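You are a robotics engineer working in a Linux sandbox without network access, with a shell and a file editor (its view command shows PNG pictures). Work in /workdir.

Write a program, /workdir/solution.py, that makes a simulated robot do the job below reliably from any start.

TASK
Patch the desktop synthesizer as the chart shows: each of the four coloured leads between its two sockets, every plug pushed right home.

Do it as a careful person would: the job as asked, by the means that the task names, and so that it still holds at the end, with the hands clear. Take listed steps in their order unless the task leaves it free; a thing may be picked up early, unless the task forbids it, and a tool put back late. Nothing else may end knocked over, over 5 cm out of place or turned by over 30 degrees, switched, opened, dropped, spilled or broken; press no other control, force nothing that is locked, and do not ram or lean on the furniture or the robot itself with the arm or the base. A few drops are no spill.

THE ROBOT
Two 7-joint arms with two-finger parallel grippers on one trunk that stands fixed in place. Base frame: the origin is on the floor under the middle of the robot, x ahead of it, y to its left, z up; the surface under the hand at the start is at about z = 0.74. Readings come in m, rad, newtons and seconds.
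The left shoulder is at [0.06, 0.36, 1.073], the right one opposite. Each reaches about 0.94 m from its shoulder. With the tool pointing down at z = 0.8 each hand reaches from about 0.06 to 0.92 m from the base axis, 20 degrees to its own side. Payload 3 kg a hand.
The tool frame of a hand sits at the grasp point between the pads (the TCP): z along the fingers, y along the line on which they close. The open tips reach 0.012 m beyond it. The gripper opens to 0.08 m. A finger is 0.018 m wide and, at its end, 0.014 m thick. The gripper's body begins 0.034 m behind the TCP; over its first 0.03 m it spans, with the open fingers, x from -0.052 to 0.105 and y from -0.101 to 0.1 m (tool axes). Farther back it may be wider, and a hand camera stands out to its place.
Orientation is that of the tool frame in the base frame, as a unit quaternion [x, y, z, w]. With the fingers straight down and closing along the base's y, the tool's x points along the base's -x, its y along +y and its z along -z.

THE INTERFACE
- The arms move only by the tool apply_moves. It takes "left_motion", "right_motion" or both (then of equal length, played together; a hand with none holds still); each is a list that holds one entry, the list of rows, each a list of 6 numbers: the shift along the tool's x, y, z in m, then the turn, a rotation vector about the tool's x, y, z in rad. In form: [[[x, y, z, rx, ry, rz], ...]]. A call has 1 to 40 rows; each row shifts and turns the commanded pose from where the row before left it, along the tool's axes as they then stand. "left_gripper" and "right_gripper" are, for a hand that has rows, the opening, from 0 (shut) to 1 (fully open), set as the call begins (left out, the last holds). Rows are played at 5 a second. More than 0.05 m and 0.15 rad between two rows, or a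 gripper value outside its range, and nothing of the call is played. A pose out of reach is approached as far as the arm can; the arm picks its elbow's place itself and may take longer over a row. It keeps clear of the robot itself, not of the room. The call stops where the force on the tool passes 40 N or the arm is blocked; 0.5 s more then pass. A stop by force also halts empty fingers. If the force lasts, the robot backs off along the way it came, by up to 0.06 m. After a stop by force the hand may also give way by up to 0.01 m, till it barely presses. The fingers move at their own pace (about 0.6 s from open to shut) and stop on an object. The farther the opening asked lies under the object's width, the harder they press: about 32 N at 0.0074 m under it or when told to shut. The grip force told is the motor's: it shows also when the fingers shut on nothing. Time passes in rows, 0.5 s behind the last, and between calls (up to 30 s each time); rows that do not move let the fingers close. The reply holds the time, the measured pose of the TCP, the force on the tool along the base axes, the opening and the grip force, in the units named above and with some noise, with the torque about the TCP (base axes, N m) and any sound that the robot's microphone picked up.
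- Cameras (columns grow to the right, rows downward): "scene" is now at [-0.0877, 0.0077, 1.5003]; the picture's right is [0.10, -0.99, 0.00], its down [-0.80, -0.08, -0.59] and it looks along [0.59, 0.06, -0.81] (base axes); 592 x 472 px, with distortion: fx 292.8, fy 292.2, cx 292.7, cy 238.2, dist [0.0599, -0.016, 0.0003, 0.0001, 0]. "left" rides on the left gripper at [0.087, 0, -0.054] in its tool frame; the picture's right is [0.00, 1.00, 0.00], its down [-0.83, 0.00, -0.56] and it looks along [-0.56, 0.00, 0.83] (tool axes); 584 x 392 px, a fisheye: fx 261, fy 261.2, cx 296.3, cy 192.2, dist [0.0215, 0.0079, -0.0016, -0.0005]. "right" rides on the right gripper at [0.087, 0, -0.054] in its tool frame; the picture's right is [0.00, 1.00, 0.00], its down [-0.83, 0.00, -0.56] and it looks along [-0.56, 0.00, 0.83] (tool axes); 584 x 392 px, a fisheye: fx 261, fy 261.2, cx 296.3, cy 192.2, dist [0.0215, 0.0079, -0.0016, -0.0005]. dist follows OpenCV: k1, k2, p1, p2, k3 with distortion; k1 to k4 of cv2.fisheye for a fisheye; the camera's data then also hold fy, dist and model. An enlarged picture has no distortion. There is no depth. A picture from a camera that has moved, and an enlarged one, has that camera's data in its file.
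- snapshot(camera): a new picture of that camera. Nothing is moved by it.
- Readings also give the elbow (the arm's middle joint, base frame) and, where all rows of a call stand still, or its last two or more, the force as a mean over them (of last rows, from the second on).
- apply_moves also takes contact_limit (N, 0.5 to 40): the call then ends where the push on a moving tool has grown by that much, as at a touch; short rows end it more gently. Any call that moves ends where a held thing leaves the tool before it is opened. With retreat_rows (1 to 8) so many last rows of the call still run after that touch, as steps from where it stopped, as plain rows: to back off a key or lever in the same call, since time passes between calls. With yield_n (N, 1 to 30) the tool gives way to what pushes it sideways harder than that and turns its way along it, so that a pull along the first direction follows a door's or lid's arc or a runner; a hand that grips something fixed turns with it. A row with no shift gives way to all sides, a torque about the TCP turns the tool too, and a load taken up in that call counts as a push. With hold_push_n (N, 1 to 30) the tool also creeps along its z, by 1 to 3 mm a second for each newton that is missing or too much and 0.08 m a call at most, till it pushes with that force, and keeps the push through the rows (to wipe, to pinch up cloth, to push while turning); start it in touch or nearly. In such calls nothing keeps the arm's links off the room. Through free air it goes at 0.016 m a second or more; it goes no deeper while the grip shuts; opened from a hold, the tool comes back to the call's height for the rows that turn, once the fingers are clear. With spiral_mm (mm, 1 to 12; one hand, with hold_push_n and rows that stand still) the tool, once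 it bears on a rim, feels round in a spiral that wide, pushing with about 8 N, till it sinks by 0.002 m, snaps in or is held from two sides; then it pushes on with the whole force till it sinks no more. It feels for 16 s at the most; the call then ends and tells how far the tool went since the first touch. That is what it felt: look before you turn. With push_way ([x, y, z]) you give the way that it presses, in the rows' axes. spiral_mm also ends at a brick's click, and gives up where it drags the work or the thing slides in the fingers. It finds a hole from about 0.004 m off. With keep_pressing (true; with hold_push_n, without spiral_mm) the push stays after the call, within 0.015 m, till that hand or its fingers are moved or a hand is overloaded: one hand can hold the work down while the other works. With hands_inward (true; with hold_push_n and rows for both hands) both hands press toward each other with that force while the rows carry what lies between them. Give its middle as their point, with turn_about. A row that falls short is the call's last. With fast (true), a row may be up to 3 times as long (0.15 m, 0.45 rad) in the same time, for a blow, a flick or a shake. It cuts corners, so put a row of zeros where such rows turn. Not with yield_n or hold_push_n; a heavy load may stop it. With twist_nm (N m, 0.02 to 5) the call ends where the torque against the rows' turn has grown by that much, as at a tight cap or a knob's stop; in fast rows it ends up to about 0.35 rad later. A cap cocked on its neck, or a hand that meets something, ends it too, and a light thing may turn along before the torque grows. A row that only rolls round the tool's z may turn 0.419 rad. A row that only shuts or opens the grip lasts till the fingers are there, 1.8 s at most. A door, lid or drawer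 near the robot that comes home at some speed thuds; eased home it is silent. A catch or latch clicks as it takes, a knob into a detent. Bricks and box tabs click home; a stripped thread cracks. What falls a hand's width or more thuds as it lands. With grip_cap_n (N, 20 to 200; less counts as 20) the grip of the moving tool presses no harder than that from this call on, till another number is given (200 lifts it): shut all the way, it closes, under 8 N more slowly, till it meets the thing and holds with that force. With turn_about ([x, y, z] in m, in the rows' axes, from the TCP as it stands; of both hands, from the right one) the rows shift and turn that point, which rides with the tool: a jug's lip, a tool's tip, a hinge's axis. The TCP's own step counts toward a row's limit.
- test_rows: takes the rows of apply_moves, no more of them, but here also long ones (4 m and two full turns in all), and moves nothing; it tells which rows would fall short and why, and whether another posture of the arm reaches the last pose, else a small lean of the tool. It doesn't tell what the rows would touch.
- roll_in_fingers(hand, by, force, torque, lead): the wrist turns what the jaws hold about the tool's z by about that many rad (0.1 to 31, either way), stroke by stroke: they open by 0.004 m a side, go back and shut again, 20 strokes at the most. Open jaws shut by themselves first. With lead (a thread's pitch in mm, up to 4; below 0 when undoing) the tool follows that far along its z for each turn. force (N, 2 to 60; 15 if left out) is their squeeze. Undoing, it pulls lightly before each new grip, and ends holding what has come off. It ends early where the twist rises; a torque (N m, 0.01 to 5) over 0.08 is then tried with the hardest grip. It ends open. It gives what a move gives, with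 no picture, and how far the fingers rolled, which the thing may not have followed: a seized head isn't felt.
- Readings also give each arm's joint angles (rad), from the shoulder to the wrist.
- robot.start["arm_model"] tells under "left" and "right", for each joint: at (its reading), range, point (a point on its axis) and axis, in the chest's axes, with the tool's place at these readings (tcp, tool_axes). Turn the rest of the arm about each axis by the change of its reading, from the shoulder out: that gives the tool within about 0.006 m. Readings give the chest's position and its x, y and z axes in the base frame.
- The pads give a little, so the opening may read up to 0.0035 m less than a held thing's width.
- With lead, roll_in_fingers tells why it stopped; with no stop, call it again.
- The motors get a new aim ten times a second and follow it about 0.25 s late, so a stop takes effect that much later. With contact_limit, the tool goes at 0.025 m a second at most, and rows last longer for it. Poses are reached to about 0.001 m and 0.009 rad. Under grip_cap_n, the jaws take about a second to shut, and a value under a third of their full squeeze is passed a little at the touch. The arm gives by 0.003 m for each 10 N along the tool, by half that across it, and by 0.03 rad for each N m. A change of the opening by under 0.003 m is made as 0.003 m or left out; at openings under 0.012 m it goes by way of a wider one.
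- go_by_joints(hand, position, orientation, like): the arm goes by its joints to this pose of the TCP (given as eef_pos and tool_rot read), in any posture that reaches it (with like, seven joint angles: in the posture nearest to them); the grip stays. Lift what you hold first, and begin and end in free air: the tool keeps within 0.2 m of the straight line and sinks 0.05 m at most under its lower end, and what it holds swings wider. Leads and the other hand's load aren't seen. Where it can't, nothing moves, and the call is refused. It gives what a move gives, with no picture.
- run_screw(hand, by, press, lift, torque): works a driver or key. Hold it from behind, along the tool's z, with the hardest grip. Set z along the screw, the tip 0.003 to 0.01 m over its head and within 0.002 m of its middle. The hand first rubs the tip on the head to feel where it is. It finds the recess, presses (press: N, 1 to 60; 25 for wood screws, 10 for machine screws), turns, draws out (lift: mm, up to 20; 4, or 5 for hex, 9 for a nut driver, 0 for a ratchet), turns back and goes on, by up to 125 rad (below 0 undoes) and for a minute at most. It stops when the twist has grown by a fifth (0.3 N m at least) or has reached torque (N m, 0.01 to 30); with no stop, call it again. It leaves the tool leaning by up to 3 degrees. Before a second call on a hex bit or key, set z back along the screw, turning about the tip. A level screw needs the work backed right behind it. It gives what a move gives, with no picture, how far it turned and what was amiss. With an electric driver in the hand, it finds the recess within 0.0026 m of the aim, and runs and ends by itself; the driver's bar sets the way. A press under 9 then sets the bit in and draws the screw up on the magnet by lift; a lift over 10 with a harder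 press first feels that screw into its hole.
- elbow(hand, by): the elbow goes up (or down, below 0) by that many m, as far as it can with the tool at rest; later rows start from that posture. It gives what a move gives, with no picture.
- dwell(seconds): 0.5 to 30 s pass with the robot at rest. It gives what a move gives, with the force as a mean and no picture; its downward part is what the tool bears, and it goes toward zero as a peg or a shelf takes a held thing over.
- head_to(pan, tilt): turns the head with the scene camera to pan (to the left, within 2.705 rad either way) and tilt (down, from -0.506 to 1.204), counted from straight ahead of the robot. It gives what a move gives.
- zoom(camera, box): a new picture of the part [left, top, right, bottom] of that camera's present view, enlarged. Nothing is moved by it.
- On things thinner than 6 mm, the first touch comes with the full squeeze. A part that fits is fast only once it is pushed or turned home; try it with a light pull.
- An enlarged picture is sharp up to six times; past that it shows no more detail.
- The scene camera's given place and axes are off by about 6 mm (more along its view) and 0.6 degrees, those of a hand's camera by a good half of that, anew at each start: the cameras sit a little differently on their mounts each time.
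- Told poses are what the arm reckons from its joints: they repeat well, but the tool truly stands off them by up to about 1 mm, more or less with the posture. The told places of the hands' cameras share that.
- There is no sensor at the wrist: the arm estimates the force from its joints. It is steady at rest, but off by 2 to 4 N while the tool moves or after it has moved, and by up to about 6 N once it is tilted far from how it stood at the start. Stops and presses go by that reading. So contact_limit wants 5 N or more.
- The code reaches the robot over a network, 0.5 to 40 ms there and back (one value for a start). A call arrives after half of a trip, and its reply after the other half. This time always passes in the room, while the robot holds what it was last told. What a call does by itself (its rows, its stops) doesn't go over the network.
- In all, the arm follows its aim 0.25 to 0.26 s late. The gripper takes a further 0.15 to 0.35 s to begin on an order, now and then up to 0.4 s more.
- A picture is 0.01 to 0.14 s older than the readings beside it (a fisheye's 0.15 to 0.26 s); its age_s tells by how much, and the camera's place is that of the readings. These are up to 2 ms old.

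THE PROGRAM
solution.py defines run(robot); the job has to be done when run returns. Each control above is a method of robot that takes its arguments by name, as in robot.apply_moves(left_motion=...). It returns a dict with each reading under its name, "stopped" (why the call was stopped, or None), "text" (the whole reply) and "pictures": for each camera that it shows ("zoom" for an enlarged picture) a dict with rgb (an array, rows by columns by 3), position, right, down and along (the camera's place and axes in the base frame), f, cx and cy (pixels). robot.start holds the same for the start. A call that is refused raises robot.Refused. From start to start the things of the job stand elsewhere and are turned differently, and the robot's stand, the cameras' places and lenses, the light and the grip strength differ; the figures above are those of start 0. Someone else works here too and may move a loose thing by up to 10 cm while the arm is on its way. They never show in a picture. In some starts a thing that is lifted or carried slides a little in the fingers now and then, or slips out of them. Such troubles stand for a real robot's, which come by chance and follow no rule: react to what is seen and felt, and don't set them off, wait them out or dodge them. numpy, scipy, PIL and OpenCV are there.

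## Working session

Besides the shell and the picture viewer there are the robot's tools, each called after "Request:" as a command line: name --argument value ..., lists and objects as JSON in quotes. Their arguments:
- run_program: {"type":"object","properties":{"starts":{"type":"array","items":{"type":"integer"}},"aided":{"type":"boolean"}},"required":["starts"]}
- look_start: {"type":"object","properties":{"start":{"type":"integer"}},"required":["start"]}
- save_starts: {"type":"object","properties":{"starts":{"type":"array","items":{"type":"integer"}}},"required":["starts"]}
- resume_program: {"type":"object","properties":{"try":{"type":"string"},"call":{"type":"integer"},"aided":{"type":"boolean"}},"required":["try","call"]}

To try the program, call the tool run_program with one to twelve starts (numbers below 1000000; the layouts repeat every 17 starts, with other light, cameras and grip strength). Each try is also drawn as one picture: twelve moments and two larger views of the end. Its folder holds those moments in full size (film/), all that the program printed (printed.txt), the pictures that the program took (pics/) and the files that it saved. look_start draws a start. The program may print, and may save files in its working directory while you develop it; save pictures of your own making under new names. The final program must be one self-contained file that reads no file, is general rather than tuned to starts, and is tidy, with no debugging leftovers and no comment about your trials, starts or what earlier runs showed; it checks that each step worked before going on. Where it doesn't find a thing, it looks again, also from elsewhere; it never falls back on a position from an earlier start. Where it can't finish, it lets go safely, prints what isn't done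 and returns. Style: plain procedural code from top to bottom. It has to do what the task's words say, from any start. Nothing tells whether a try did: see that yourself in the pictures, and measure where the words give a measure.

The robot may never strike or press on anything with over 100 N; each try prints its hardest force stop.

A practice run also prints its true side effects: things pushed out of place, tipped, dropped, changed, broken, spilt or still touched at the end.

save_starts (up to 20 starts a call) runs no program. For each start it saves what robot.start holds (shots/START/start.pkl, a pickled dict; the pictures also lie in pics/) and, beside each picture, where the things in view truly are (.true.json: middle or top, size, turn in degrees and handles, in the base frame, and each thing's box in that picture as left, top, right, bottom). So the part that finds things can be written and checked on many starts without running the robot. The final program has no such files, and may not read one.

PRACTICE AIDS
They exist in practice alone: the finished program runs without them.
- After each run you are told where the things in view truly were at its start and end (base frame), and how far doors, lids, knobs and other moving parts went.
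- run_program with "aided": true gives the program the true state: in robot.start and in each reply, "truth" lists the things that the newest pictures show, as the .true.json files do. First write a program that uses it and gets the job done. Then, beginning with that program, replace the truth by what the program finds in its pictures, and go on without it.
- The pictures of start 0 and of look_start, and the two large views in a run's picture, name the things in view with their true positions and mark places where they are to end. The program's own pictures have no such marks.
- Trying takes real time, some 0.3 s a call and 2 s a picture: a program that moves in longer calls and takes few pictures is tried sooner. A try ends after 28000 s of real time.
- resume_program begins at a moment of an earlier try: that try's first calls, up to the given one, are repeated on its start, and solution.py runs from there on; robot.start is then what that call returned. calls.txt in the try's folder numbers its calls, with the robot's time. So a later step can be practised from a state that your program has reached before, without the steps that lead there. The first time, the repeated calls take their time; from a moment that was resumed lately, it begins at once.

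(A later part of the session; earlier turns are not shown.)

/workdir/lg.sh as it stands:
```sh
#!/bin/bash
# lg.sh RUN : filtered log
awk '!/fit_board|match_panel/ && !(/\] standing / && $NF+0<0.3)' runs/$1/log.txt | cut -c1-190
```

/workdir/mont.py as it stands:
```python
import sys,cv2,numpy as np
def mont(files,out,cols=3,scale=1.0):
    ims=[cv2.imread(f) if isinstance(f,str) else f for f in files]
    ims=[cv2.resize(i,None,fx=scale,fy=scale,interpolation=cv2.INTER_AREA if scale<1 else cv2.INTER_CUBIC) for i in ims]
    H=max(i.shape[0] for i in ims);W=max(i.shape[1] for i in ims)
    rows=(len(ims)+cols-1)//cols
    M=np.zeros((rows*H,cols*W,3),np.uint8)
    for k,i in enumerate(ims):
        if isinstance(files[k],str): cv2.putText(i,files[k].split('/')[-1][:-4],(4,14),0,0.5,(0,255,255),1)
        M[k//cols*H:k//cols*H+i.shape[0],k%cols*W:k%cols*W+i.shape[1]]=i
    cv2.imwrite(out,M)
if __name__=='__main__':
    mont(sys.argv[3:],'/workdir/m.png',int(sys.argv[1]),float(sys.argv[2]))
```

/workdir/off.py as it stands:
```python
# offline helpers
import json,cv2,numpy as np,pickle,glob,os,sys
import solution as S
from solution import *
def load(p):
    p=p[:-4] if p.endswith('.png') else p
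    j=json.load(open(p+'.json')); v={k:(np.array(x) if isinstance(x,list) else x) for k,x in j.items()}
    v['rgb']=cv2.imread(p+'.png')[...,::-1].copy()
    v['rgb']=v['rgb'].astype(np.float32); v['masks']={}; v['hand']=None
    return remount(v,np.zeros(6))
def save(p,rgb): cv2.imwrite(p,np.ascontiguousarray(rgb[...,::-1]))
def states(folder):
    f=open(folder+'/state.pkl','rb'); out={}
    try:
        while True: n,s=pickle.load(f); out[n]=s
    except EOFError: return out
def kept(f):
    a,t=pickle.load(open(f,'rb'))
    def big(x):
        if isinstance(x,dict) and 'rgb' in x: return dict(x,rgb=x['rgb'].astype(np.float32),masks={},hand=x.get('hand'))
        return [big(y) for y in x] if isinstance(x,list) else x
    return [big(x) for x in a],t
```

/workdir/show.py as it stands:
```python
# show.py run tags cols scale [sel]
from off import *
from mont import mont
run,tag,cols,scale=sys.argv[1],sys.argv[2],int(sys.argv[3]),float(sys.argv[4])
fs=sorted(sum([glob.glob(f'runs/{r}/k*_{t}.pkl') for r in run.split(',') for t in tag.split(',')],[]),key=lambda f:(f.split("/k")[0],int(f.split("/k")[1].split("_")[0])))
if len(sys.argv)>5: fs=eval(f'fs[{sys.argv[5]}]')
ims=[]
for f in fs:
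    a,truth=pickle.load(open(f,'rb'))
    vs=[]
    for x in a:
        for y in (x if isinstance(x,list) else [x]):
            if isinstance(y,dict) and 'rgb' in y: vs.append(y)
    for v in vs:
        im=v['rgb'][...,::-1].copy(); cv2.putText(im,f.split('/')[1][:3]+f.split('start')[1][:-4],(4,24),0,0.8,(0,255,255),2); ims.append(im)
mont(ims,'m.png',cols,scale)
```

Request:
run_program --starts '[17,18,19,20,25,31]'

```text
start 17: the program ran to its end; ended at 562 s after 388 calls; force stops 0; side effects: none; picture: runs/035_start17/film.png
truly, at the start (base frame, m): red angled lead middle [0.734, 0.341, 0.766]; red angled plug middle [0.623, 0.365, 0.779], turned -90.0 degrees; red angled plug middle [0.624, 0.317, 0.779], turned -90.0 degrees; blue angled lead middle [0.734, 0.438, 0.766]; blue angled plug middle [0.623, 0.461, 0.779], turned -90.0 degrees; blue angled plug middle [0.623, 0.413, 0.779], turned -90.0 degrees; yellow angled lead middle [0.737, -0.157, 0.766]; yellow angled plug middle [0.626, -0.133, 0.779], turned -90.0 degrees; yellow angled plug middle [0.626, -0.181, 0.779], turned -90.0 degrees; green angled lead middle [0.738, -0.253, 0.766]; green angled plug middle [0.627, -0.229, 0.779], turned -90.0 degrees; green angled plug middle [0.627, -0.277, 0.779], turned -90.0 degrees; desktop synthesizer middle [0.723, 0.092, 0.782], turned -90.0 degrees; patching board middle [0.713, 0.092, 0.762], turned -90.0 degrees
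truly, at the end (base frame, m): red angled lead middle [0.771, 0.214, 0.828]; red angled plug middle [0.792, 0.216, 0.797], turned -95.0 degrees; red angled plug middle [0.723, 0.132, 0.797], turned -95.0 degrees; blue angled lead middle [0.783, 0.136, 0.818]; blue angled plug middle [0.793, 0.107, 0.797], turned -87.0 degrees; blue angled plug middle [0.723, 0.022, 0.797], turned -94.0 degrees; yellow angled lead middle [0.819, -0.003, 0.818]; yellow angled plug middle [0.723, 0.077, 0.797], turned -96.0 degrees; yellow angled plug middle [0.793, 0.052, 0.797], turned -90.0 degrees; green angled lead middle [0.809, 0.042, 0.813]; green angled plug middle [0.722, 0.189, 0.797], turned -88.0 degrees; green angled plug middle [0.793, -0.003, 0.797], turned -89.0 degrees
Patched.

start 18: the program ran to its end; ended at 493 s after 337 calls; force stops 1, the hardest at 40 N; side effects: none; picture: runs/035_start18/film.png
truly, at the start (base frame, m): red angled lead middle [0.734, 0.372, 0.766]; red angled plug middle [0.624, 0.397, 0.779], turned -90.0 degrees; red angled plug middle [0.623, 0.349, 0.779], turned -90.0 degrees; blue angled lead middle [0.735, 0.468, 0.766]; blue angled plug middle [0.624, 0.493, 0.779], turned -90.0 degrees; blue angled plug middle [0.624, 0.445, 0.779], turned -90.0 degrees; yellow angled lead middle [0.731, -0.126, 0.766]; yellow angled plug middle [0.62, -0.101, 0.779], turned -90.0 degrees; yellow angled plug middle [0.619, -0.149, 0.779], turned -90.0 degrees; green angled lead middle [0.73, -0.222, 0.766]; green angled plug middle [0.619, -0.197, 0.779], turned -90.0 degrees; green angled plug middle [0.619, -0.245, 0.779], turned -90.0 degrees; desktop synthesizer middle [0.72, 0.123, 0.782], turned -90.0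 degrees; patching board middle [0.71, 0.123, 0.762], turned -90.0 degrees
truly, at the end (base frame, m): red angled lead middle [0.768, 0.249, 0.828]; red angled plug middle [0.79, 0.246, 0.797], turned -92.0 degrees; red angled plug middle [0.72, 0.164, 0.797], turned -91.0 degrees; blue angled lead middle [0.78, 0.169, 0.816]; blue angled plug middle [0.79, 0.138, 0.797], turned -85.0 degrees; blue angled plug middle [0.719, 0.054, 0.797], turned -92.0 degrees; yellow angled lead middle [0.813, 0.029, 0.819]; yellow angled plug middle [0.719, 0.109, 0.797], turned -90.0 degrees; yellow angled plug middle [0.789, 0.081, 0.797], turned -91.0 degrees; green angled lead middle [0.805, 0.069, 0.814]; green angled plug middle [0.72, 0.219, 0.797], turned -91.0 degrees; green angled plug middle [0.789, 0.027, 0.797], turned -89.0 degrees; desktop synthesizer middle [0.72, 0.123, 0.782], turned -90.0 degrees
Patched.

start 19: the program ran to its end; ended at 620 s after 429 calls; force stops 0; side effects: none; picture: runs/035_start19/film.png
truly, at the start (base frame, m): red angled lead middle [0.736, 0.144, 0.766]; red angled plug middle [0.625, 0.169, 0.779], turned -91.0 degrees; red angled plug middle [0.625, 0.121, 0.779], turned -90.0 degrees; blue angled lead middle [0.737, 0.24, 0.766]; blue angled plug middle [0.626, 0.265, 0.779], turned -90.0 degrees; blue angled plug middle [0.625, 0.217, 0.779], turned -90.0 degrees; yellow angled lead middle [0.732, -0.354, 0.766]; yellow angled plug middle [0.621, -0.329, 0.779], turned -91.0 degrees; yellow angled plug middle [0.62, -0.377, 0.779], turned -90.0 degrees; green angled lead middle [0.731, -0.45, 0.766]; green angled plug middle [0.62, -0.425, 0.779], turned -91.0 degrees; green angled plug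 middle [0.62, -0.473, 0.779], turned -90.0 degrees; desktop synthesizer middle [0.721, -0.105, 0.782], turned -90.0 degrees; patching board middle [0.711, -0.105, 0.762], turned -90.0 degrees
truly, at the end (base frame, m): red angled lead middle [0.779, 0.038, 0.814]; red angled plug middle [0.792, 0.021, 0.797], turned -80.0 degrees; red angled plug middle [0.721, -0.064, 0.797], turned -93.0 degrees; blue angled lead middle [0.83, -0.082, 0.791]; blue angled plug middle [0.791, -0.092, 0.797], turned -92.0 degrees; blue angled plug middle [0.72, -0.172, 0.797], turned -84.0 degrees; yellow angled lead middle [0.815, -0.201, 0.817]; yellow angled plug middle [0.721, -0.119, 0.797], turned -91.0 degrees; yellow angled plug middle [0.791, -0.147, 0.797], turned -96.0 degrees; green angled lead middle [0.805, -0.161, 0.814]; green angled plug middle [0.722, -0.01, 0.797], turned -95.0 degrees; green angled plug middle [0.79, -0.201, 0.797], turned -89.0 degrees; order slip middle [0.82, 0.63, 0.88], its own corners [[0.715, 0.704, 0.88], [0.715, 0.556, 0.88], [0.925, 0.556, 0.88], [0.925, 0.704, 0.88]], 99% lying open
Patched.

start 20: the program ran to its end; ended at 496 s after 350 calls; force stops 2, the hardest at 42 N; side effects: none; picture: runs/035_start20/film.png
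truly, at the start (base frame, m): red angled lead middle [0.743, 0.313, 0.766]; red angled plug middle [0.632, 0.338, 0.779], turned -90.0 degrees; red angled plug middle [0.632, 0.29, 0.779], turned -90.0 degrees; blue angled lead middle [0.744, 0.41, 0.766]; blue angled plug middle [0.633, 0.434, 0.779], turned -90.0 degrees; blue angled plug middle [0.632, 0.386, 0.779], turned -90.0 degrees; yellow angled lead middle [0.741, -0.185, 0.766]; yellow angled plug middle [0.63, -0.16, 0.779], turned -90.0 degrees; yellow angled plug middle [0.63, -0.208, 0.779], turned -90.0 degrees; green angled lead middle [0.741, -0.281, 0.766]; green angled plug middle [0.63, -0.256, 0.779], turned -90.0 degrees; green angled plug middle [0.63, -0.304, 0.779], turned -90.0 degrees; desktop synthesizer middle [0.73, 0.065, 0.782], turned -90.0 degrees; patching board middle [0.72, 0.065, 0.762], turned -90.0 degrees
truly, at the end (base frame, m): red angled lead middle [0.795, 0.182, 0.832]; red angled plug middle [0.8, 0.189, 0.797], turned -85.0 degrees; red angled plug middle [0.729, 0.106, 0.797], turned -90.0 degrees; blue angled lead middle [0.796, 0.108, 0.821]; blue angled plug middle [0.799, 0.079, 0.797], turned -86.0 degrees; blue angled plug middle [0.729, -0.005, 0.797], turned -95.0 degrees; yellow angled lead middle [0.824, -0.031, 0.817]; yellow angled plug middle [0.729, 0.05, 0.797], turned -92.0 degrees; yellow angled plug middle [0.799, 0.023, 0.797], turned -93.0 degrees; green angled lead middle [0.813, 0.003, 0.814]; green angled plug middle [0.729, 0.158, 0.797], turned -104.0 degrees; green angled plug middle [0.799, -0.032, 0.797], turned -92.0 degrees; order slip middle [0.82, 0.83, 0.88], its own corners [[0.715, 0.904, 0.88], [0.715, 0.756, 0.88], [0.925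, 0.756, 0.88], [0.925, 0.904, 0.88]], 99% lying open
Patched.

start 25: the program ran to its end; ended at 793 s after 494 calls; force stops 0; side effects: none; picture: runs/035_start25/film.png
truly, at the start (base frame, m): red angled lead middle [0.734, 0.288, 0.766]; red angled plug middle [0.622, 0.31, 0.779], turned -89.0 degrees; red angled plug middle [0.623, 0.262, 0.779], turned -89.0 degrees; blue angled lead middle [0.732, 0.384, 0.766]; blue angled plug middle [0.62, 0.406, 0.779], turned -89.0 degrees; blue angled plug middle [0.621, 0.358, 0.779], turned -89.0 degrees; yellow angled lead middle [0.741, -0.215, 0.76]; yellow angled plug middle [0.638, -0.171, 0.759], turned 94.0 degrees; yellow angled plug middle [0.633, -0.236, 0.779], turned -89.0 degrees; green angled lead middle [0.745, -0.306, 0.766]; green angled plug middle [0.634, -0.284, 0.779], turned -89.0 degrees; green angled plug middle [0.635, -0.332, 0.779], turned -89.0 degrees; desktop synthesizer middle [0.726, 0.039, 0.782], turned -89.0 degrees; patching board middle [0.716, 0.039, 0.762], turned -89.0 degrees
truly, at the end (base frame, m): red angled lead middle [0.777, 0.17, 0.823]; red angled plug middle [0.793, 0.166, 0.797], turned -80.0 degrees; red angled plug middle [0.725, 0.082, 0.797], turned -80.0 degrees; blue angled lead middle [0.784, 0.088, 0.814]; blue angled plug middle [0.795, 0.056, 0.797], turned -79.0 degrees; blue angled plug middle [0.727, -0.031, 0.797], turned -93.0 degrees; yellow angled lead middle [0.744, 0.038, 0.822]; yellow angled plug middle [0.726, 0.027, 0.797], turned -79.0 degrees; yellow angled plug middle [0.796, -0.002, 0.797], turned -95.0 degrees; green angled lead middle [0.815, -0.012, 0.814]; green angled plug middle [0.724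, 0.135, 0.797], turned -87.0 degrees; green angled plug middle [0.797, -0.056, 0.797], turned -90.0 degrees; order slip middle [0.82, 0.83, 0.88], its own corners [[0.715, 0.904, 0.88], [0.715, 0.756, 0.88], [0.925, 0.756, 0.88], [0.925, 0.904, 0.88]], 99% lying open
Patched.

start 31: the program ran to its end; ended at 660 s after 432 calls; force stops 0; side effects: none; picture: runs/035_start31/film.png
truly, at the start (base frame, m): red angled lead middle [0.737, 0.178, 0.766]; red angled plug middle [0.626, 0.201, 0.779], turned -90.0 degrees; red angled plug middle [0.626, 0.154, 0.779], turned -90.0 degrees; blue angled lead middle [0.736, 0.274, 0.766]; blue angled plug middle [0.625, 0.297, 0.779], turned -90.0 degrees; blue angled plug middle [0.625, 0.25, 0.779], turned -90.0 degrees; yellow angled lead middle [0.732, -0.326, 0.76]; yellow angled plug middle [0.638, -0.267, 0.759], turned 87.0 degrees; yellow angled plug middle [0.629, -0.344, 0.779], turned -90.0 degrees; green angled lead middle [0.74, -0.416, 0.766]; green angled plug middle [0.629, -0.392, 0.779], turned -90.0 degrees; green angled plug middle [0.629, -0.44, 0.779], turned -90.0 degrees; desktop synthesizer middle [0.726, -0.071, 0.782], turned -90.0 degrees; patching board middle [0.716, -0.071, 0.762], turned -90.0 degrees
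truly, at the end (base frame, m): red angled lead middle [0.792, 0.044, 0.83]; red angled plug middle [0.794, 0.054, 0.797], turned -86.0 degrees; red angled plug middle [0.725, -0.031, 0.797], turned -94.0 degrees; blue angled lead middle [0.792, -0.032, 0.821]; blue angled plug middle [0.795, -0.058, 0.797], turned -99.0 degrees; blue angled plug middle [0.725, -0.142, 0.797], turned -100.0 degrees; yellow angled lead middle [0.857, -0.061, 0.793]; yellow angled plug middle [0.725, -0.085, 0.797], turned -90.0 degrees; yellow angled plug middle [0.795, -0.113, 0.797], turned -95.0 degrees; green angled lead middle [0.819, -0.119, 0.814]; green angled plug middle [0.724, 0.026, 0.797], turned -85.0 degrees; green angled plug middle [0.796, -0.166, 0.797], turned -86.0 degrees; order slip middle [0.82, 0.73, 0.88], its own corners [[0.715, 0.804, 0.88], [0.715, 0.656, 0.88], [0.925, 0.656, 0.88], [0.925, 0.804, 0.88]], 99% lying open
Patched.
```

```bash
cd /workdir; for s in 17 18 19 20 25 31; do echo "== $s"; grep -E "TROUBLE|lies|cord|touched|eased|pushed False|real time|looked over|pinch" runs/035_start$s/log.txt | cut -c1-170; grep -E "passe|force" runs/035_start$s/trace.txt | grep -v "contact" | cut -c1-60,200-400| head -4; done
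```

```text
== 17
[153] TROUBLE the plug slipped out of the right hand
[157] lies []
[326] pushed False [-0.121  0.126 -9.196] [1.6, 0.2, 1.0]
[385] looked over set()
[388] real time 851.431
== 18
[334] looked over set()
[337] real time 769.917
258 left n=14 {'hold_push_n': 30, 'push_way': [0.033989633167] gap=0.0146 q=[0.51, 0.813, -0.08, 1.525, 0.059, 0.764, 0.405] ['heard: snap'] stopped in row 9 (left hand): the force on the tool passed its limit at 40 N (the readings are from after the 
== 19
[320] looked over {3, 4}
[392] looked over {3, 4}
[429] real time 915.046
== 20
[286] pushed False [-0.255 -0.092 -8.52 ] [-1.0, -3.9, 2.6]
[347] looked over set()
[350] real time 773.226
167 right n=14 {'hold_push_n': 30, 'push_way': [0.1038227011.05] gap=0.0145 q=[0.461, 1.087, -0.047, 1.031, -0.005, 0.922, 0.443] ['heard: snap'] stopped in row 9 (right hand): the force on the tool passed its limit at 40 N (the readings are from after the
194 left n=14 {'hold_push_n': 30, 'push_way': [-0.01399918800.13] gap=0.0151 q=[0.557, 0.829, -0.237, 1.522, 0.269, 0.836, 0.206] ['heard: snap'] stopped in row 14 (left hand): the force on the tool passed its limit at 42 N (the readings are from after the
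== 25
[155] cord [-1.17  -0.231  0.   ] [ 0.578  0.816 -0.   ] 91
[177] TROUBLE the plug slipped out of the left hand
[180] lies []
[228] cord [-3.484  3.29   0.   ] [-0.764  0.645  0.   ] 62
[239] cord [-7.154 -2.308  0.   ] [-0.692 -0.722  0.   ] 13
[347] pinch [ 0.002 -0.001  0.832] 0.51 [-0.243 -0.136 -0.96 ] [ 0.079 -0.727 -0.209]
[349] pinched 0.005
[490] looked over set()
[494] real time 1291.732
== 31
[200] cord [ 3.136 -5.318  0.   ] [ 0.879 -0.477 -0.   ] 11
[213] cord [-0.643 -5.143  0.   ] [ 0.865 -0.501 -0.   ] 7
[226] cord [-1.2  -5.55  0.  ] [ 0.875 -0.485 -0.   ] 10
[239] cord [-1.714 -4.286  0.   ] [ 0.898 -0.439 -0.   ] 7
[252] cord [-1.167 -4.5    0.   ] [ 0.906 -0.423 -0.   ] 9
[268] touched 2.943
[269] eased [  0.838  -0.072 -12.723] [0.9, 3.2, 8.3]
[429] looked over set()
[432] real time 1127.849
```

View /workdir/runs/035_start25/film.png

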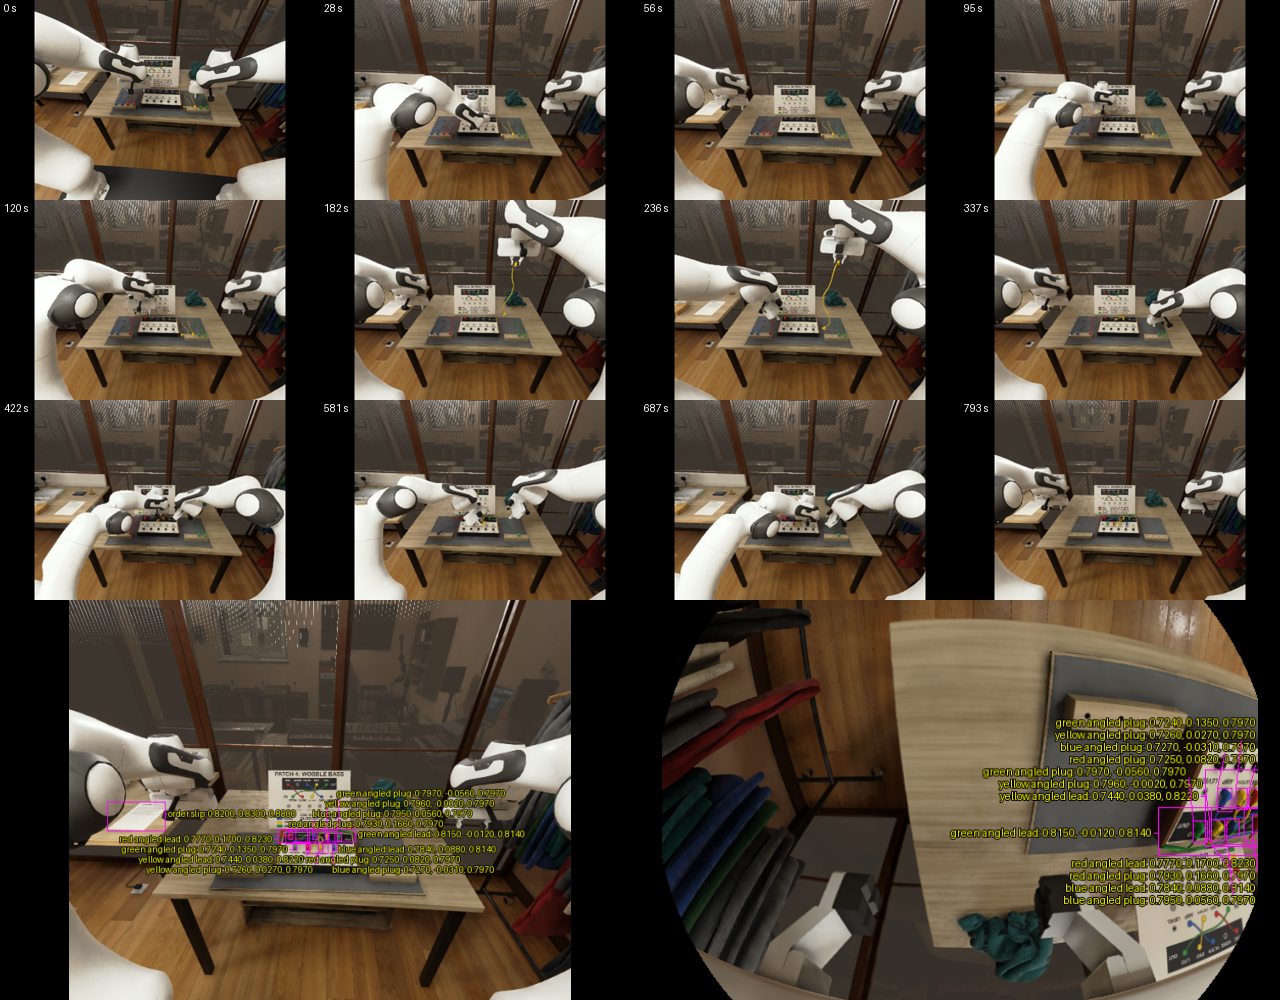

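```bash
cd /workdir; ./lg.sh 035_start19 | sed -n '/^\[3[01][0-9]\]/,$p' | head -40; sed -n '322,328p' runs/035_start17/trace.txt | cut -c1-420; python3 show.py 035_start19 last 8 0.35 0:8
```

```text
[301] standing red [-2.063 -1.686 -1.   ] 0.174 0.854
[301] standing red [-1.768 -1.267 -1.25 ] -0.07 0.961
[301] standing blue [-2.246 -0.754 -0.5  ] -0.035 0.879
[301] standing green [-1.983 -1.751 -1.5  ] -0.053 0.954
[320] standing blue [-0.75  0.25  1.5 ] 0.018 0.858
[320] standing yellow [-1.752  0.468  2.75 ] -0.123 0.661
[320] standing yellow [-0.741  0.241  1.25 ] 0.035 0.87
[320] standing green [-1.   0.5  2.5] -0.0 0.994
[320] looked over {3, 4}
[326] standing yellow [-1.248  0.031  0.25 ] -0.105 0.629
[337] standing yellow [-1.02  -0.319  0.25 ] -0.087 0.646
[343] standing green [-1.5   0.25  0.75] -0.0 0.987
[354] standing green [-1.25  0.5   0.5 ] -0.0 0.976
[373] standing red [-1.835 -1.566 -1.75 ] 0.174 0.855
[373] standing red [-1.535 -1.516 -1.75 ] -0.053 0.965
[373] standing blue [-1.5 -1.  -1.5] -0.053 0.877
[373] standing green [-1.534 -1.464 -2.75 ] -0.07 0.953
[392] standing blue [-0.948  0.252  1.75 ] 0.087 0.842
[392] standing yellow [-1.283 -0.429  2.5  ] -0.087 0.647
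[392] standing yellow [-0.75 -0.25  1.75] 0.018 0.856
[392] standing green [-0.75  0.25  2.25] -0.0 0.996
[392] looked over {3, 4}
[398] standing yellow [-1.02  -0.319  0.25 ] -0.087 0.636
[409] standing yellow [-0.3   -0.396  0.   ] -0.087 0.617
[415] standing green [-0.75  0.25  0.5 ] 0.018 0.986
[426] standing green [-0.25  0.25  0.  ] 0.018 0.98
[429] real time 915.046
322 zoom
323 dwell
324 zoom
325 right n=1 {'contact_limit': 10} -> t=481.1 [0.7078, 0.1887, 0.8565] F=[1.1, -2.3, 0.6] T=[0.25, 0.17, 0.34] gap=0.0146 q=[0.857, 1.126, -0.232, 0.984, 0.016, 0.686, 0.517]  
326 right n=7 {'contact_limit': 7} -> t=483.0 [0.7076, 0.1883, 0.8436] F=[1.6, 0.2, 1.0] T=[0.31, 0.21, 0.27] gap=0.0146 q=[0.855, 1.143, -0.23, 0.991, 0.014, 0.653, 0.513]  
327 right n=7 {'right_gripper': 0.42500000000000004} -> t=485.0 [0.7078, 0.188, 0.8879] F=[1.0, -1.6, -1.1] T=[0.14, 0.1, 0.11] gap=0.0336 q=[0.86, 1.061, -0.23, 1.025, 0.009, 0.702, 0.503]  
328 dwell
```

View /workdir/m.png

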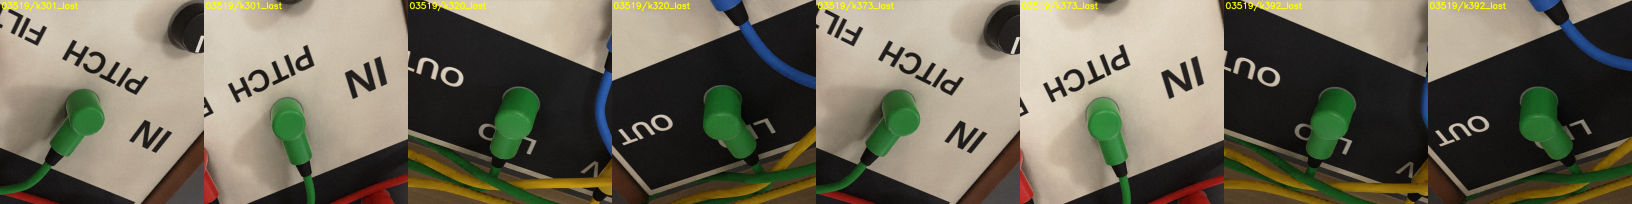

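Request:
run_program --starts '[21,22,23,24,26,27,28,29,30,32,42,48]'

```text
start 21: the program ran to its end; ended at 481 s after 328 calls; force stops 0; side effects: none; picture: runs/036_start21/film.png
truly, at the start (base frame, m): red angled lead middle [0.747, 0.307, 0.766]; red angled plug middle [0.637, 0.334, 0.779], turned -91.0 degrees; red angled plug middle [0.636, 0.286, 0.779], turned -91.0 degrees; blue angled lead middle [0.75, 0.403, 0.766]; blue angled plug middle [0.639, 0.43, 0.779], turned -91.0 degrees; blue angled plug middle [0.638, 0.382, 0.779], turned -91.0 degrees; yellow angled lead middle [0.735, -0.191, 0.766]; yellow angled plug middle [0.625, -0.164, 0.779], turned -91.0 degrees; yellow angled plug middle [0.623, -0.212, 0.779], turned -91.0 degrees; green angled lead middle [0.733, -0.287, 0.766]; green angled plug middle [0.622, -0.26, 0.779], turned -91.0 degrees; green angled plug middle [0.621, -0.308, 0.779], turned -91.0 degrees; desktop synthesizer middle [0.729, 0.058, 0.782], turned -91.0 degrees
truly, at the end (base frame, m): red angled lead middle [0.79, 0.199, 0.814]; red angled plug middle [0.801, 0.182, 0.797], turned -85.0 degrees; red angled plug middle [0.729, 0.099, 0.797], turned -94.0 degrees; blue angled lead middle [0.831, 0.083, 0.795]; blue angled plug middle [0.798, 0.072, 0.797], turned -85.0 degrees; blue angled plug middle [0.726, -0.011, 0.797], turned -94.0 degrees; yellow angled lead middle [0.821, -0.039, 0.819]; yellow angled plug middle [0.728, 0.044, 0.797], turned -94.0 degrees; yellow angled plug middle [0.797, 0.015, 0.797], turned -93.0 degrees; green angled lead middle [0.811, 0.01, 0.815]; green angled plug middle [0.73, 0.157, 0.797], turned -78.0 degrees; green angled plug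 middle [0.796, -0.038, 0.797], turned -86.0 degrees; order slip middle [0.82, 0.83, 0.88], its own corners [[0.715, 0.904, 0.88], [0.715, 0.756, 0.88], [0.925, 0.756, 0.88], [0.925, 0.904, 0.88]], 99% lying open
Patched.

start 22: the program ran to its end; ended at 482 s after 329 calls; force stops 0; side effects: none; picture: runs/036_start22/film.png
truly, at the start (base frame, m): red angled lead middle [0.746, 0.26, 0.766]; red angled plug middle [0.635, 0.287, 0.779], turned -91.0 degrees; red angled plug middle [0.634, 0.239, 0.779], turned -91.0 degrees; blue angled lead middle [0.747, 0.357, 0.766]; blue angled plug middle [0.637, 0.382, 0.779], turned -91.0 degrees; blue angled plug middle [0.636, 0.335, 0.779], turned -91.0 degrees; yellow angled lead middle [0.738, -0.238, 0.766]; yellow angled plug middle [0.627, -0.211, 0.779], turned -91.0 degrees; yellow angled plug middle [0.626, -0.259, 0.779], turned -91.0 degrees; green angled lead middle [0.736, -0.333, 0.766]; green angled plug middle [0.625, -0.307, 0.779], turned -91.0 degrees; green angled plug middle [0.625, -0.355, 0.779], turned -91.0 degrees; desktop synthesizer middle [0.729, 0.012, 0.782], turned -91.0 degrees; patching board middle [0.719, 0.012, 0.762], turned -91.0 degrees
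truly, at the end (base frame, m): red angled lead middle [0.78, 0.148, 0.816]; red angled plug middle [0.801, 0.133, 0.797], turned -97.0 degrees; red angled plug middle [0.729, 0.053, 0.797], turned -91.0 degrees; blue angled lead middle [0.829, 0.034, 0.796]; blue angled plug middle [0.799, 0.025, 0.797], turned -89.0 degrees; blue angled plug middle [0.727, -0.058, 0.797], turned -95.0 degrees; yellow angled lead middle [0.82, -0.083, 0.819]; yellow angled plug middle [0.728, -0.002, 0.797], turned -93.0 degrees; yellow angled plug middle [0.798, -0.029, 0.797], turned -86.0 degrees; green angled lead middle [0.811, -0.044, 0.815]; green angled plug middle [0.73, 0.108, 0.797], turned -89.0 degrees; green angled plug middle [0.797, -0.086, 0.797], turned -93.0 degrees; order slip middle [0.82, 0.83, 0.88], its own corners [[0.715, 0.904, 0.88], [0.715, 0.756, 0.88], [0.925, 0.756, 0.88], [0.925, 0.904, 0.88]], 99% lying open
Patched.

start 23: the program ran to its end; ended at 622 s after 434 calls; force stops 0; side effects: none; picture: runs/036_start23/film.png
truly, at the start (base frame, m): red angled lead middle [0.737, 0.183, 0.766]; red angled plug middle [0.625, 0.207, 0.779], turned -90.0 degrees; red angled plug middle [0.626, 0.159, 0.779], turned -90.0 degrees; blue angled lead middle [0.736, 0.279, 0.766]; blue angled plug middle [0.625, 0.303, 0.779], turned -90.0 degrees; blue angled plug middle [0.625, 0.255, 0.779], turned -90.0 degrees; yellow angled lead middle [0.738, -0.315, 0.766]; yellow angled plug middle [0.627, -0.291, 0.779], turned -90.0 degrees; yellow angled plug middle [0.627, -0.339, 0.779], turned -90.0 degrees; green angled lead middle [0.738, -0.411, 0.766]; green angled plug middle [0.627, -0.387, 0.779], turned -90.0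 degrees; green angled plug middle [0.627, -0.435, 0.779], turned -90.0 degrees; desktop synthesizer middle [0.725, -0.066, 0.782], turned -90.0 degrees; patching board middle [0.715, -0.066, 0.762], turned -90.0 degrees
truly, at the end (base frame, m): red angled lead middle [0.797, 0.052, 0.831]; red angled plug middle [0.794, 0.058, 0.797], turned -90.0 degrees; red angled plug middle [0.725, -0.025, 0.797], turned -90.0 degrees; blue angled lead middle [0.795, -0.019, 0.823]; blue angled plug middle [0.795, -0.051, 0.797], turned -84.0 degrees; blue angled plug middle [0.725, -0.135, 0.797], turned -90.0 degrees; yellow angled lead middle [0.82, -0.162, 0.817]; yellow angled plug middle [0.725, -0.081, 0.797], turned -93.0 degrees; yellow angled plug middle [0.795, -0.108, 0.797], turned -95.0 degrees; green angled lead middle [0.809, -0.118, 0.816]; green angled plug middle [0.724, 0.03, 0.797], turned -89.0 degrees; green angled plug middle [0.795, -0.161, 0.797], turned -89.0 degrees; order slip middle [0.82, 0.73, 0.88], its own corners [[0.715, 0.804, 0.88], [0.715, 0.656, 0.88], [0.925, 0.656, 0.88], [0.925, 0.804, 0.88]], 99% lying open
Patched.

start 24: the program ran to its end; ended at 614 s after 434 calls; force stops 0; side effects: none; picture: runs/036_start24/film.png
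truly, at the start (base frame, m): red angled lead middle [0.746, 0.286, 0.766]; red angled plug middle [0.636, 0.312, 0.779], turned -91.0 degrees; red angled plug middle [0.635, 0.264, 0.779], turned -91.0 degrees; blue angled lead middle [0.748, 0.382, 0.766]; blue angled plug middle [0.637, 0.408, 0.779], turned -91.0 degrees; blue angled plug middle [0.637, 0.36, 0.779], turned -91.0 degrees; yellow angled lead middle [0.737, -0.212, 0.766]; yellow angled plug middle [0.626, -0.186, 0.779], turned -91.0 degrees; yellow angled plug middle [0.626, -0.234, 0.779], turned -91.0 degrees; green angled lead middle [0.735, -0.308, 0.766]; green angled plug middle [0.625, -0.282, 0.779], turned -91.0 degrees; green angled plug middle [0.624, -0.33, 0.779], turned -91.0 degrees; desktop synthesizer middle [0.729, 0.037, 0.782], turned -91.0 degrees; patching board middle [0.719, 0.038, 0.762], turned -91.0 degrees
truly, at the end (base frame, m): red angled lead middle [0.801, 0.154, 0.83]; red angled plug middle [0.801, 0.16, 0.797], turned -90.0 degrees; red angled plug middle [0.73, 0.079, 0.797], turned -90.0 degrees; blue angled lead middle [0.8, 0.084, 0.823]; blue angled plug middle [0.799, 0.051, 0.797], turned -85.0 degrees; blue angled plug middle [0.728, -0.031, 0.797], turned -90.0 degrees; yellow angled lead middle [0.821, -0.057, 0.819]; yellow angled plug middle [0.729, 0.022, 0.797], turned -97.0 degrees; yellow angled plug middle [0.798, -0.003, 0.797], turned -84.0 degrees; green angled lead middle [0.811, -0.015, 0.816]; green angled plug middle [0.731, 0.135, 0.797], turned -84.0 degrees; green angled plug middle [0.797, -0.06, 0.797], turned -94.0 degrees; order slip middle [0.82, 0.83, 0.88], its own corners [[0.715, 0.904, 0.88], [0.715, 0.756, 0.88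], [0.925, 0.756, 0.88], [0.925, 0.904, 0.88]], 99% lying open
Patched.

start 26: the program ran to its end; ended at 1140 s after 676 calls; force stops 0; side effects: none; picture: runs/036_start26/film.png
truly, at the start (base frame, m): red angled lead middle [0.729, 0.326, 0.766]; red angled plug middle [0.618, 0.35, 0.779], turned -90.0 degrees; red angled plug middle [0.618, 0.302, 0.779], turned -90.0 degrees; blue angled lead middle [0.728, 0.423, 0.766]; blue angled plug middle [0.617, 0.446, 0.779], turned -90.0 degrees; blue angled plug middle [0.617, 0.398, 0.779], turned -90.0 degrees; yellow angled lead middle [0.732, -0.172, 0.766]; yellow angled plug middle [0.621, -0.148, 0.779], turned -90.0 degrees; yellow angled plug middle [0.621, -0.196, 0.779], turned -90.0 degrees; green angled lead middle [0.732, -0.268, 0.766]; green angled plug middle [0.621, -0.244, 0.779], turned -90.0 degrees; green angled plug middle [0.621, -0.292, 0.779], turned -90.0 degrees; desktop synthesizer middle [0.718, 0.077, 0.782], turned -90.0 degrees; patching board middle [0.708, 0.077, 0.762], turned -90.0 degrees
truly, at the end (base frame, m): red angled lead middle [0.784, 0.192, 0.828]; red angled plug middle [0.787, 0.203, 0.797], turned -83.0 degrees; red angled plug middle [0.717, 0.118, 0.797], turned -90.0 degrees; blue angled lead middle [0.783, 0.122, 0.821]; blue angled plug middle [0.787, 0.093, 0.797], turned -83.0 degrees; blue angled plug middle [0.718, 0.008, 0.797], turned -90.0 degrees; yellow angled lead middle [0.821, 0.099, 0.791]; yellow angled plug middle [0.718, 0.064, 0.797], turned -88.0 degrees; yellow angled plug middle [0.788, 0.036, 0.797], turned -91.0 degrees; green angled lead middle [0.816, 0.036, 0.814]; green angled plug middle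 [0.717, 0.176, 0.797], turned -78.0 degrees; green angled plug middle [0.788, -0.018, 0.797], turned -87.0 degrees; order slip middle [0.82, 0.83, 0.88], its own corners [[0.715, 0.904, 0.88], [0.715, 0.756, 0.88], [0.925, 0.756, 0.88], [0.925, 0.904, 0.88]], 99% lying open
Patched.

start 27: the program ran to its end; ended at 775 s after 519 calls; force stops 0; side effects: none; picture: runs/036_start27/film.png
truly, at the start (base frame, m): red angled lead middle [0.743, 0.288, 0.766]; red angled plug middle [0.632, 0.313, 0.779], turned -90.0 degrees; red angled plug middle [0.632, 0.265, 0.779], turned -90.0 degrees; blue angled lead middle [0.743, 0.385, 0.766]; blue angled plug middle [0.632, 0.409, 0.779], turned -90.0 degrees; blue angled plug middle [0.632, 0.361, 0.779], turned -90.0 degrees; yellow angled lead middle [0.742, -0.21, 0.766]; yellow angled plug middle [0.631, -0.185, 0.779], turned -90.0 degrees; yellow angled plug middle [0.631, -0.233, 0.779], turned -90.0 degrees; green angled lead middle [0.742, -0.306, 0.766]; green angled plug middle [0.631, -0.281, 0.779], turned -90.0 degrees; green angled plug middle [0.631, -0.329, 0.779], turned -90.0 degrees; desktop synthesizer middle [0.73, 0.04, 0.782], turned -90.0 degrees
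truly, at the end (base frame, m): red angled lead middle [0.776, 0.162, 0.829]; red angled plug middle [0.8, 0.163, 0.797], turned -95.0 degrees; red angled plug middle [0.73, 0.081, 0.797], turned -90.0 degrees; blue angled lead middle [0.789, 0.085, 0.815]; blue angled plug middle [0.8, 0.053, 0.797], turned -92.0 degrees; blue angled plug middle [0.73, -0.029, 0.797], turned -90.0 degrees; yellow angled lead middle [0.824, -0.055, 0.818]; yellow angled plug middle [0.73, 0.025, 0.797], turned -92.0 degrees; yellow angled plug middle [0.8, -0.002, 0.797], turned -94.0 degrees; green angled lead middle [0.814, -0.009, 0.814]; green angled plug middle [0.73, 0.137, 0.797], turned -82.0 degrees; green angled plug middle [0.8, -0.056, 0.797], turned -91.0 degrees; order slip middle [0.82, 0.83, 0.88], its own corners [[0.715, 0.904, 0.88], [0.715, 0.756, 0.88], [0.925, 0.756, 0.88], [0.925, 0.904, 0.88]], 99% lying open
Patched.

start 28: the program ran to its end; ended at 495 s after 343 calls; force stops 0; side effects: none; picture: runs/036_start28/film.png
truly, at the start (base frame, m): red angled lead middle [0.739, 0.146, 0.766]; red angled plug middle [0.628, 0.171, 0.779], turned -90.0 degrees; red angled plug middle [0.628, 0.123, 0.779], turned -90.0 degrees; blue angled lead middle [0.739, 0.243, 0.766]; blue angled plug middle [0.628, 0.267, 0.779], turned -90.0 degrees; blue angled plug middle [0.628, 0.219, 0.779], turned -90.0 degrees; yellow angled lead middle [0.74, -0.352, 0.766]; yellow angled plug middle [0.629, -0.327, 0.779], turned -90.0 degrees; yellow angled plug middle [0.629, -0.375, 0.779], turned -90.0 degrees; green angled lead middle [0.74, -0.448, 0.766]; green angled plug middle [0.629, -0.423, 0.779], turned -90.0 degrees; green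 angled plug middle [0.629, -0.471, 0.779], turned -90.0 degrees; desktop synthesizer middle [0.727, -0.102, 0.782], turned -90.0 degrees; patching board middle [0.717, -0.102, 0.762], turned -90.0 degrees
truly, at the end (base frame, m): red angled lead middle [0.788, 0.017, 0.833]; red angled plug middle [0.796, 0.023, 0.797], turned -82.0 degrees; red angled plug middle [0.727, -0.062, 0.797], turned -92.0 degrees; blue angled lead middle [0.787, -0.048, 0.817]; blue angled plug middle [0.797, -0.09, 0.797], turned -98.0 degrees; blue angled plug middle [0.726, -0.167, 0.797], turned -65.0 degrees; yellow angled lead middle [0.822, -0.197, 0.817]; yellow angled plug middle [0.727, -0.117, 0.797], turned -91.0 degrees; yellow angled plug middle [0.797, -0.145, 0.797], turned -97.0 degrees; green angled lead middle [0.812, -0.154, 0.813]; green angled plug middle [0.726, -0.006, 0.797], turned -90.0 degrees; green angled plug middle [0.797, -0.197, 0.797], turned -84.0 degrees; order slip middle [0.82, 0.73, 0.88], its own corners [[0.715, 0.804, 0.88], [0.715, 0.656, 0.88], [0.925, 0.656, 0.88], [0.925, 0.804, 0.88]], 99% lying open
Patched.

start 29: the program ran to its end; ended at 725 s after 502 calls; force stops 0; side effects: none; picture: runs/036_start29/film.png
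truly, at the start (base frame, m): red angled lead middle [0.746, 0.237, 0.766]; red angled plug middle [0.636, 0.263, 0.779], turned -91.0 degrees; red angled plug middle [0.635, 0.215, 0.779], turned -91.0 degrees; blue angled lead middle [0.748, 0.334, 0.766]; blue angled plug middle [0.637, 0.359, 0.779], turned -91.0 degrees; blue angled plug middle [0.636, 0.311, 0.779], turned -91.0 degrees; yellow angled lead middle [0.739, -0.261, 0.766]; yellow angled plug middle [0.629, -0.235, 0.779], turned -91.0 degrees; yellow angled plug middle [0.628, -0.283, 0.779], turned -91.0 degrees; green angled lead middle [0.738, -0.357, 0.766]; green angled plug middle [0.627, -0.331, 0.779], turned -91.0 degrees; green angled plug middle [0.627, -0.379, 0.779], turned -91.0 degrees; desktop synthesizer middle [0.73, -0.011, 0.782], turned -91.0 degrees; patching board middle [0.72, -0.011, 0.762], turned -91.0 degrees
truly, at the end (base frame, m): red angled lead middle [0.804, 0.108, 0.831]; red angled plug middle [0.802, 0.112, 0.797], turned -90.0 degrees; red angled plug middle [0.731, 0.03, 0.797], turned -91.0 degrees; blue angled lead middle [0.801, 0.034, 0.821]; blue angled plug middle [0.801, 0.002, 0.797], turned -90.0 degrees; blue angled plug middle [0.73, -0.079, 0.797], turned -88.0 degrees; yellow angled lead middle [0.824, -0.106, 0.818]; yellow angled plug middle [0.731, -0.025, 0.797], turned -92.0 degrees; yellow angled plug middle [0.8, -0.053, 0.797], turned -91.0 degrees; green angled lead middle [0.815, -0.065, 0.814]; green angled plug middle [0.732, 0.085, 0.797], turned -91.0 degrees; green angled plug middle [0.8, -0.108, 0.797], turned -89.0 degrees; order slip middle [0.82, 0.78, 0.88], its own corners [[0.715, 0.854, 0.88], [0.715, 0.706, 0.88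], [0.925, 0.706, 0.88], [0.925, 0.854, 0.88]], 99% lying open
Patched.

start 30: the program ran to its end; ended at 482 s after 331 calls; force stops 0; side effects: none; picture: runs/036_start30/film.png
truly, at the start (base frame, m): red angled lead middle [0.742, 0.339, 0.766]; red angled plug middle [0.631, 0.363, 0.779], turned -90.0 degrees; red angled plug middle [0.631, 0.315, 0.779], turned -90.0 degrees; blue angled lead middle [0.742, 0.435, 0.766]; blue angled plug middle [0.631, 0.459, 0.779], turned -90.0 degrees; blue angled plug middle [0.631, 0.411, 0.779], turned -90.0 degrees; yellow angled lead middle [0.742, -0.159, 0.766]; yellow angled plug middle [0.631, -0.135, 0.779], turned -90.0 degrees; yellow angled plug middle [0.631, -0.183, 0.779], turned -90.0 degrees; green angled lead middle [0.742, -0.255, 0.766]; green angled plug middle [0.631, -0.231, 0.779], turned -90.0 degrees; green angled plug middle [0.631, -0.279, 0.779], turned -90.0 degrees; desktop synthesizer middle [0.73, 0.09, 0.782], turned -90.0 degrees; patching board middle [0.72, 0.09, 0.762], turned -90.0 degrees
truly, at the end (base frame, m): red angled lead middle [0.797, 0.209, 0.827]; red angled plug middle [0.799, 0.215, 0.797], turned -85.0 degrees; red angled plug middle [0.729, 0.132, 0.797], turned -85.0 degrees; blue angled lead middle [0.798, 0.135, 0.823]; blue angled plug middle [0.799, 0.106, 0.797], turned -82.0 degrees; blue angled plug middle [0.729, 0.021, 0.797], turned -92.0 degrees; yellow angled lead middle [0.826, -0.01, 0.816]; yellow angled plug middle [0.729, 0.075, 0.797], turned -96.0 degrees; yellow angled plug middle [0.799, 0.048, 0.797], turned -94.0 degrees; green angled lead middle [0.808, 0.059, 0.822]; green angled plug middle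 [0.728, 0.19, 0.797], turned -67.0 degrees; green angled plug middle [0.799, -0.005, 0.797], turned -85.0 degrees
Patched.

start 32: the program ran to its end; ended at 476 s after 338 calls; force stops 0; side effects: none; picture: runs/036_start32/film.png
truly, at the start (base frame, m): red angled lead middle [0.742, 0.289, 0.766]; red angled plug middle [0.631, 0.313, 0.779], turned -90.0 degrees; red angled plug middle [0.631, 0.265, 0.779], turned -90.0 degrees; blue angled lead middle [0.742, 0.385, 0.766]; blue angled plug middle [0.631, 0.409, 0.779], turned -90.0 degrees; blue angled plug middle [0.631, 0.361, 0.779], turned -90.0 degrees; yellow angled lead middle [0.742, -0.209, 0.766]; yellow angled plug middle [0.631, -0.185, 0.779], turned -90.0 degrees; yellow angled plug middle [0.631, -0.233, 0.779], turned -90.0 degrees; green angled lead middle [0.742, -0.305, 0.766]; green angled plug middle [0.631, -0.281, 0.779], turned -90.0 degrees; green angled plug middle [0.631, -0.329, 0.779], turned -90.0 degrees; desktop synthesizer middle [0.73, 0.04, 0.782], turned -90.0 degrees; patching board middle [0.72, 0.04, 0.762], turned -90.0 degrees
truly, at the end (base frame, m): red angled lead middle [0.797, 0.157, 0.829]; red angled plug middle [0.799, 0.165, 0.797], turned -86.0 degrees; red angled plug middle [0.729, 0.081, 0.797], turned -92.0 degrees; blue angled lead middle [0.798, 0.084, 0.823]; blue angled plug middle [0.799, 0.055, 0.797], turned -83.0 degrees; blue angled plug middle [0.729, -0.03, 0.797], turned -95.0 degrees; yellow angled lead middle [0.823, -0.057, 0.819]; yellow angled plug middle [0.729, 0.026, 0.797], turned -92.0 degrees; yellow angled plug middle [0.799, -0.003, 0.797], turned -98.0 degrees; green angled lead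 middle [0.813, -0.007, 0.817]; green angled plug middle [0.729, 0.138, 0.797], turned -79.0 degrees; green angled plug middle [0.8, -0.056, 0.797], turned -89.0 degrees; order slip middle [0.82, 0.83, 0.88], its own corners [[0.715, 0.904, 0.88], [0.715, 0.756, 0.88], [0.925, 0.756, 0.88], [0.925, 0.904, 0.88]], 99% lying open
Patched.

start 42: the program ran to its end; ended at 794 s after 513 calls; force stops 0; side effects: none; picture: runs/036_start42/film.png
truly, at the start (base frame, m): red angled lead middle [0.734, 0.288, 0.766]; red angled plug middle [0.622, 0.31, 0.779], turned -89.0 degrees; red angled plug middle [0.623, 0.262, 0.779], turned -89.0 degrees; blue angled lead middle [0.732, 0.384, 0.766]; blue angled plug middle [0.621, 0.406, 0.779], turned -89.0 degrees; blue angled plug middle [0.622, 0.358, 0.779], turned -89.0 degrees; yellow angled lead middle [0.741, -0.216, 0.76]; yellow angled plug middle [0.638, -0.171, 0.759], turned 94.0 degrees; yellow angled plug middle [0.633, -0.236, 0.779], turned -89.0 degrees; green angled lead middle [0.745, -0.306, 0.766]; green angled plug middle [0.634, -0.284, 0.779], turned -89.0 degrees; green angled plug middle [0.635, -0.332, 0.779], turned -89.0 degrees; desktop synthesizer middle [0.726, 0.039, 0.782], turned -89.0 degrees; patching board middle [0.716, 0.038, 0.762], turned -89.0 degrees
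truly, at the end (base frame, m): red angled lead middle [0.795, 0.161, 0.831]; red angled plug middle [0.793, 0.165, 0.797], turned -84.0 degrees; red angled plug middle [0.725, 0.08, 0.797], turned -86.0 degrees; blue angled lead middle [0.796, 0.087, 0.823]; blue angled plug middle [0.796, 0.054, 0.797], turned -88.0 degrees; blue angled plug middle [0.727, -0.029, 0.797], turned -84.0 degrees; yellow angled lead middle [0.847, 0.05, 0.822]; yellow angled plug middle [0.796, -0.005, 0.797], turned -110.0 degrees; yellow angled plug middle [0.726, 0.026, 0.797], turned -81.0 degrees; green angled lead middle [0.818, -0.013, 0.814]; green angled plug middle [0.724, 0.134, 0.797], turned -92.0 degrees; green angled plug middle [0.798, -0.056, 0.797], turned -91.0 degrees; order slip middle [0.82, 0.83, 0.88], its own corners [[0.715, 0.904, 0.88], [0.715, 0.756, 0.88], [0.925, 0.756, 0.88], [0.925, 0.904, 0.88]], 99% lying open
Patched.

start 48: the program ran to its end; ended at 841 s after 579 calls; force stops 0; side effects: none; picture: runs/036_start48/film.png
truly, at the start (base frame, m): red angled lead middle [0.737, 0.178, 0.766]; red angled plug middle [0.626, 0.201, 0.779], turned -90.0 degrees; red angled plug middle [0.626, 0.154, 0.779], turned -90.0 degrees; blue angled lead middle [0.736, 0.274, 0.766]; blue angled plug middle [0.625, 0.297, 0.779], turned -90.0 degrees; blue angled plug middle [0.625, 0.25, 0.779], turned -90.0 degrees; yellow angled lead middle [0.732, -0.326, 0.76]; yellow angled plug middle [0.638, -0.267, 0.759], turned 87.0 degrees; yellow angled plug middle [0.629, -0.344, 0.779], turned -90.0 degrees; green angled lead middle [0.74, -0.416, 0.766]; green angled plug middle [0.629, -0.392, 0.779], turned -90.0 degrees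; green angled plug middle [0.629, -0.44, 0.779], turned -90.0 degrees; desktop synthesizer middle [0.726, -0.071, 0.782], turned -90.0 degrees; patching board middle [0.716, -0.071, 0.762], turned -90.0 degrees
truly, at the end (base frame, m): red angled lead middle [0.79, 0.046, 0.825]; red angled plug middle [0.795, 0.055, 0.797], turned -83.0 degrees; red angled plug middle [0.725, -0.03, 0.797], turned -91.0 degrees; blue angled lead middle [0.788, -0.019, 0.822]; blue angled plug middle [0.794, -0.051, 0.797], turned -60.0 degrees; blue angled plug middle [0.726, -0.14, 0.797], turned -91.0 degrees; yellow angled lead middle [0.854, -0.052, 0.791]; yellow angled plug middle [0.725, -0.085, 0.797], turned -93.0 degrees; yellow angled plug middle [0.796, -0.111, 0.797], turned -84.0 degrees; green angled lead middle [0.822, -0.117, 0.815]; green angled plug middle [0.725, 0.026, 0.797], turned -85.0 degrees; green angled plug middle [0.796, -0.166, 0.797], turned -85.0 degrees; order slip middle [0.82, 0.73, 0.88], its own corners [[0.715, 0.804, 0.88], [0.715, 0.656, 0.88], [0.925, 0.656, 0.88], [0.925, 0.804, 0.88]], 99% lying open
Patched.
```

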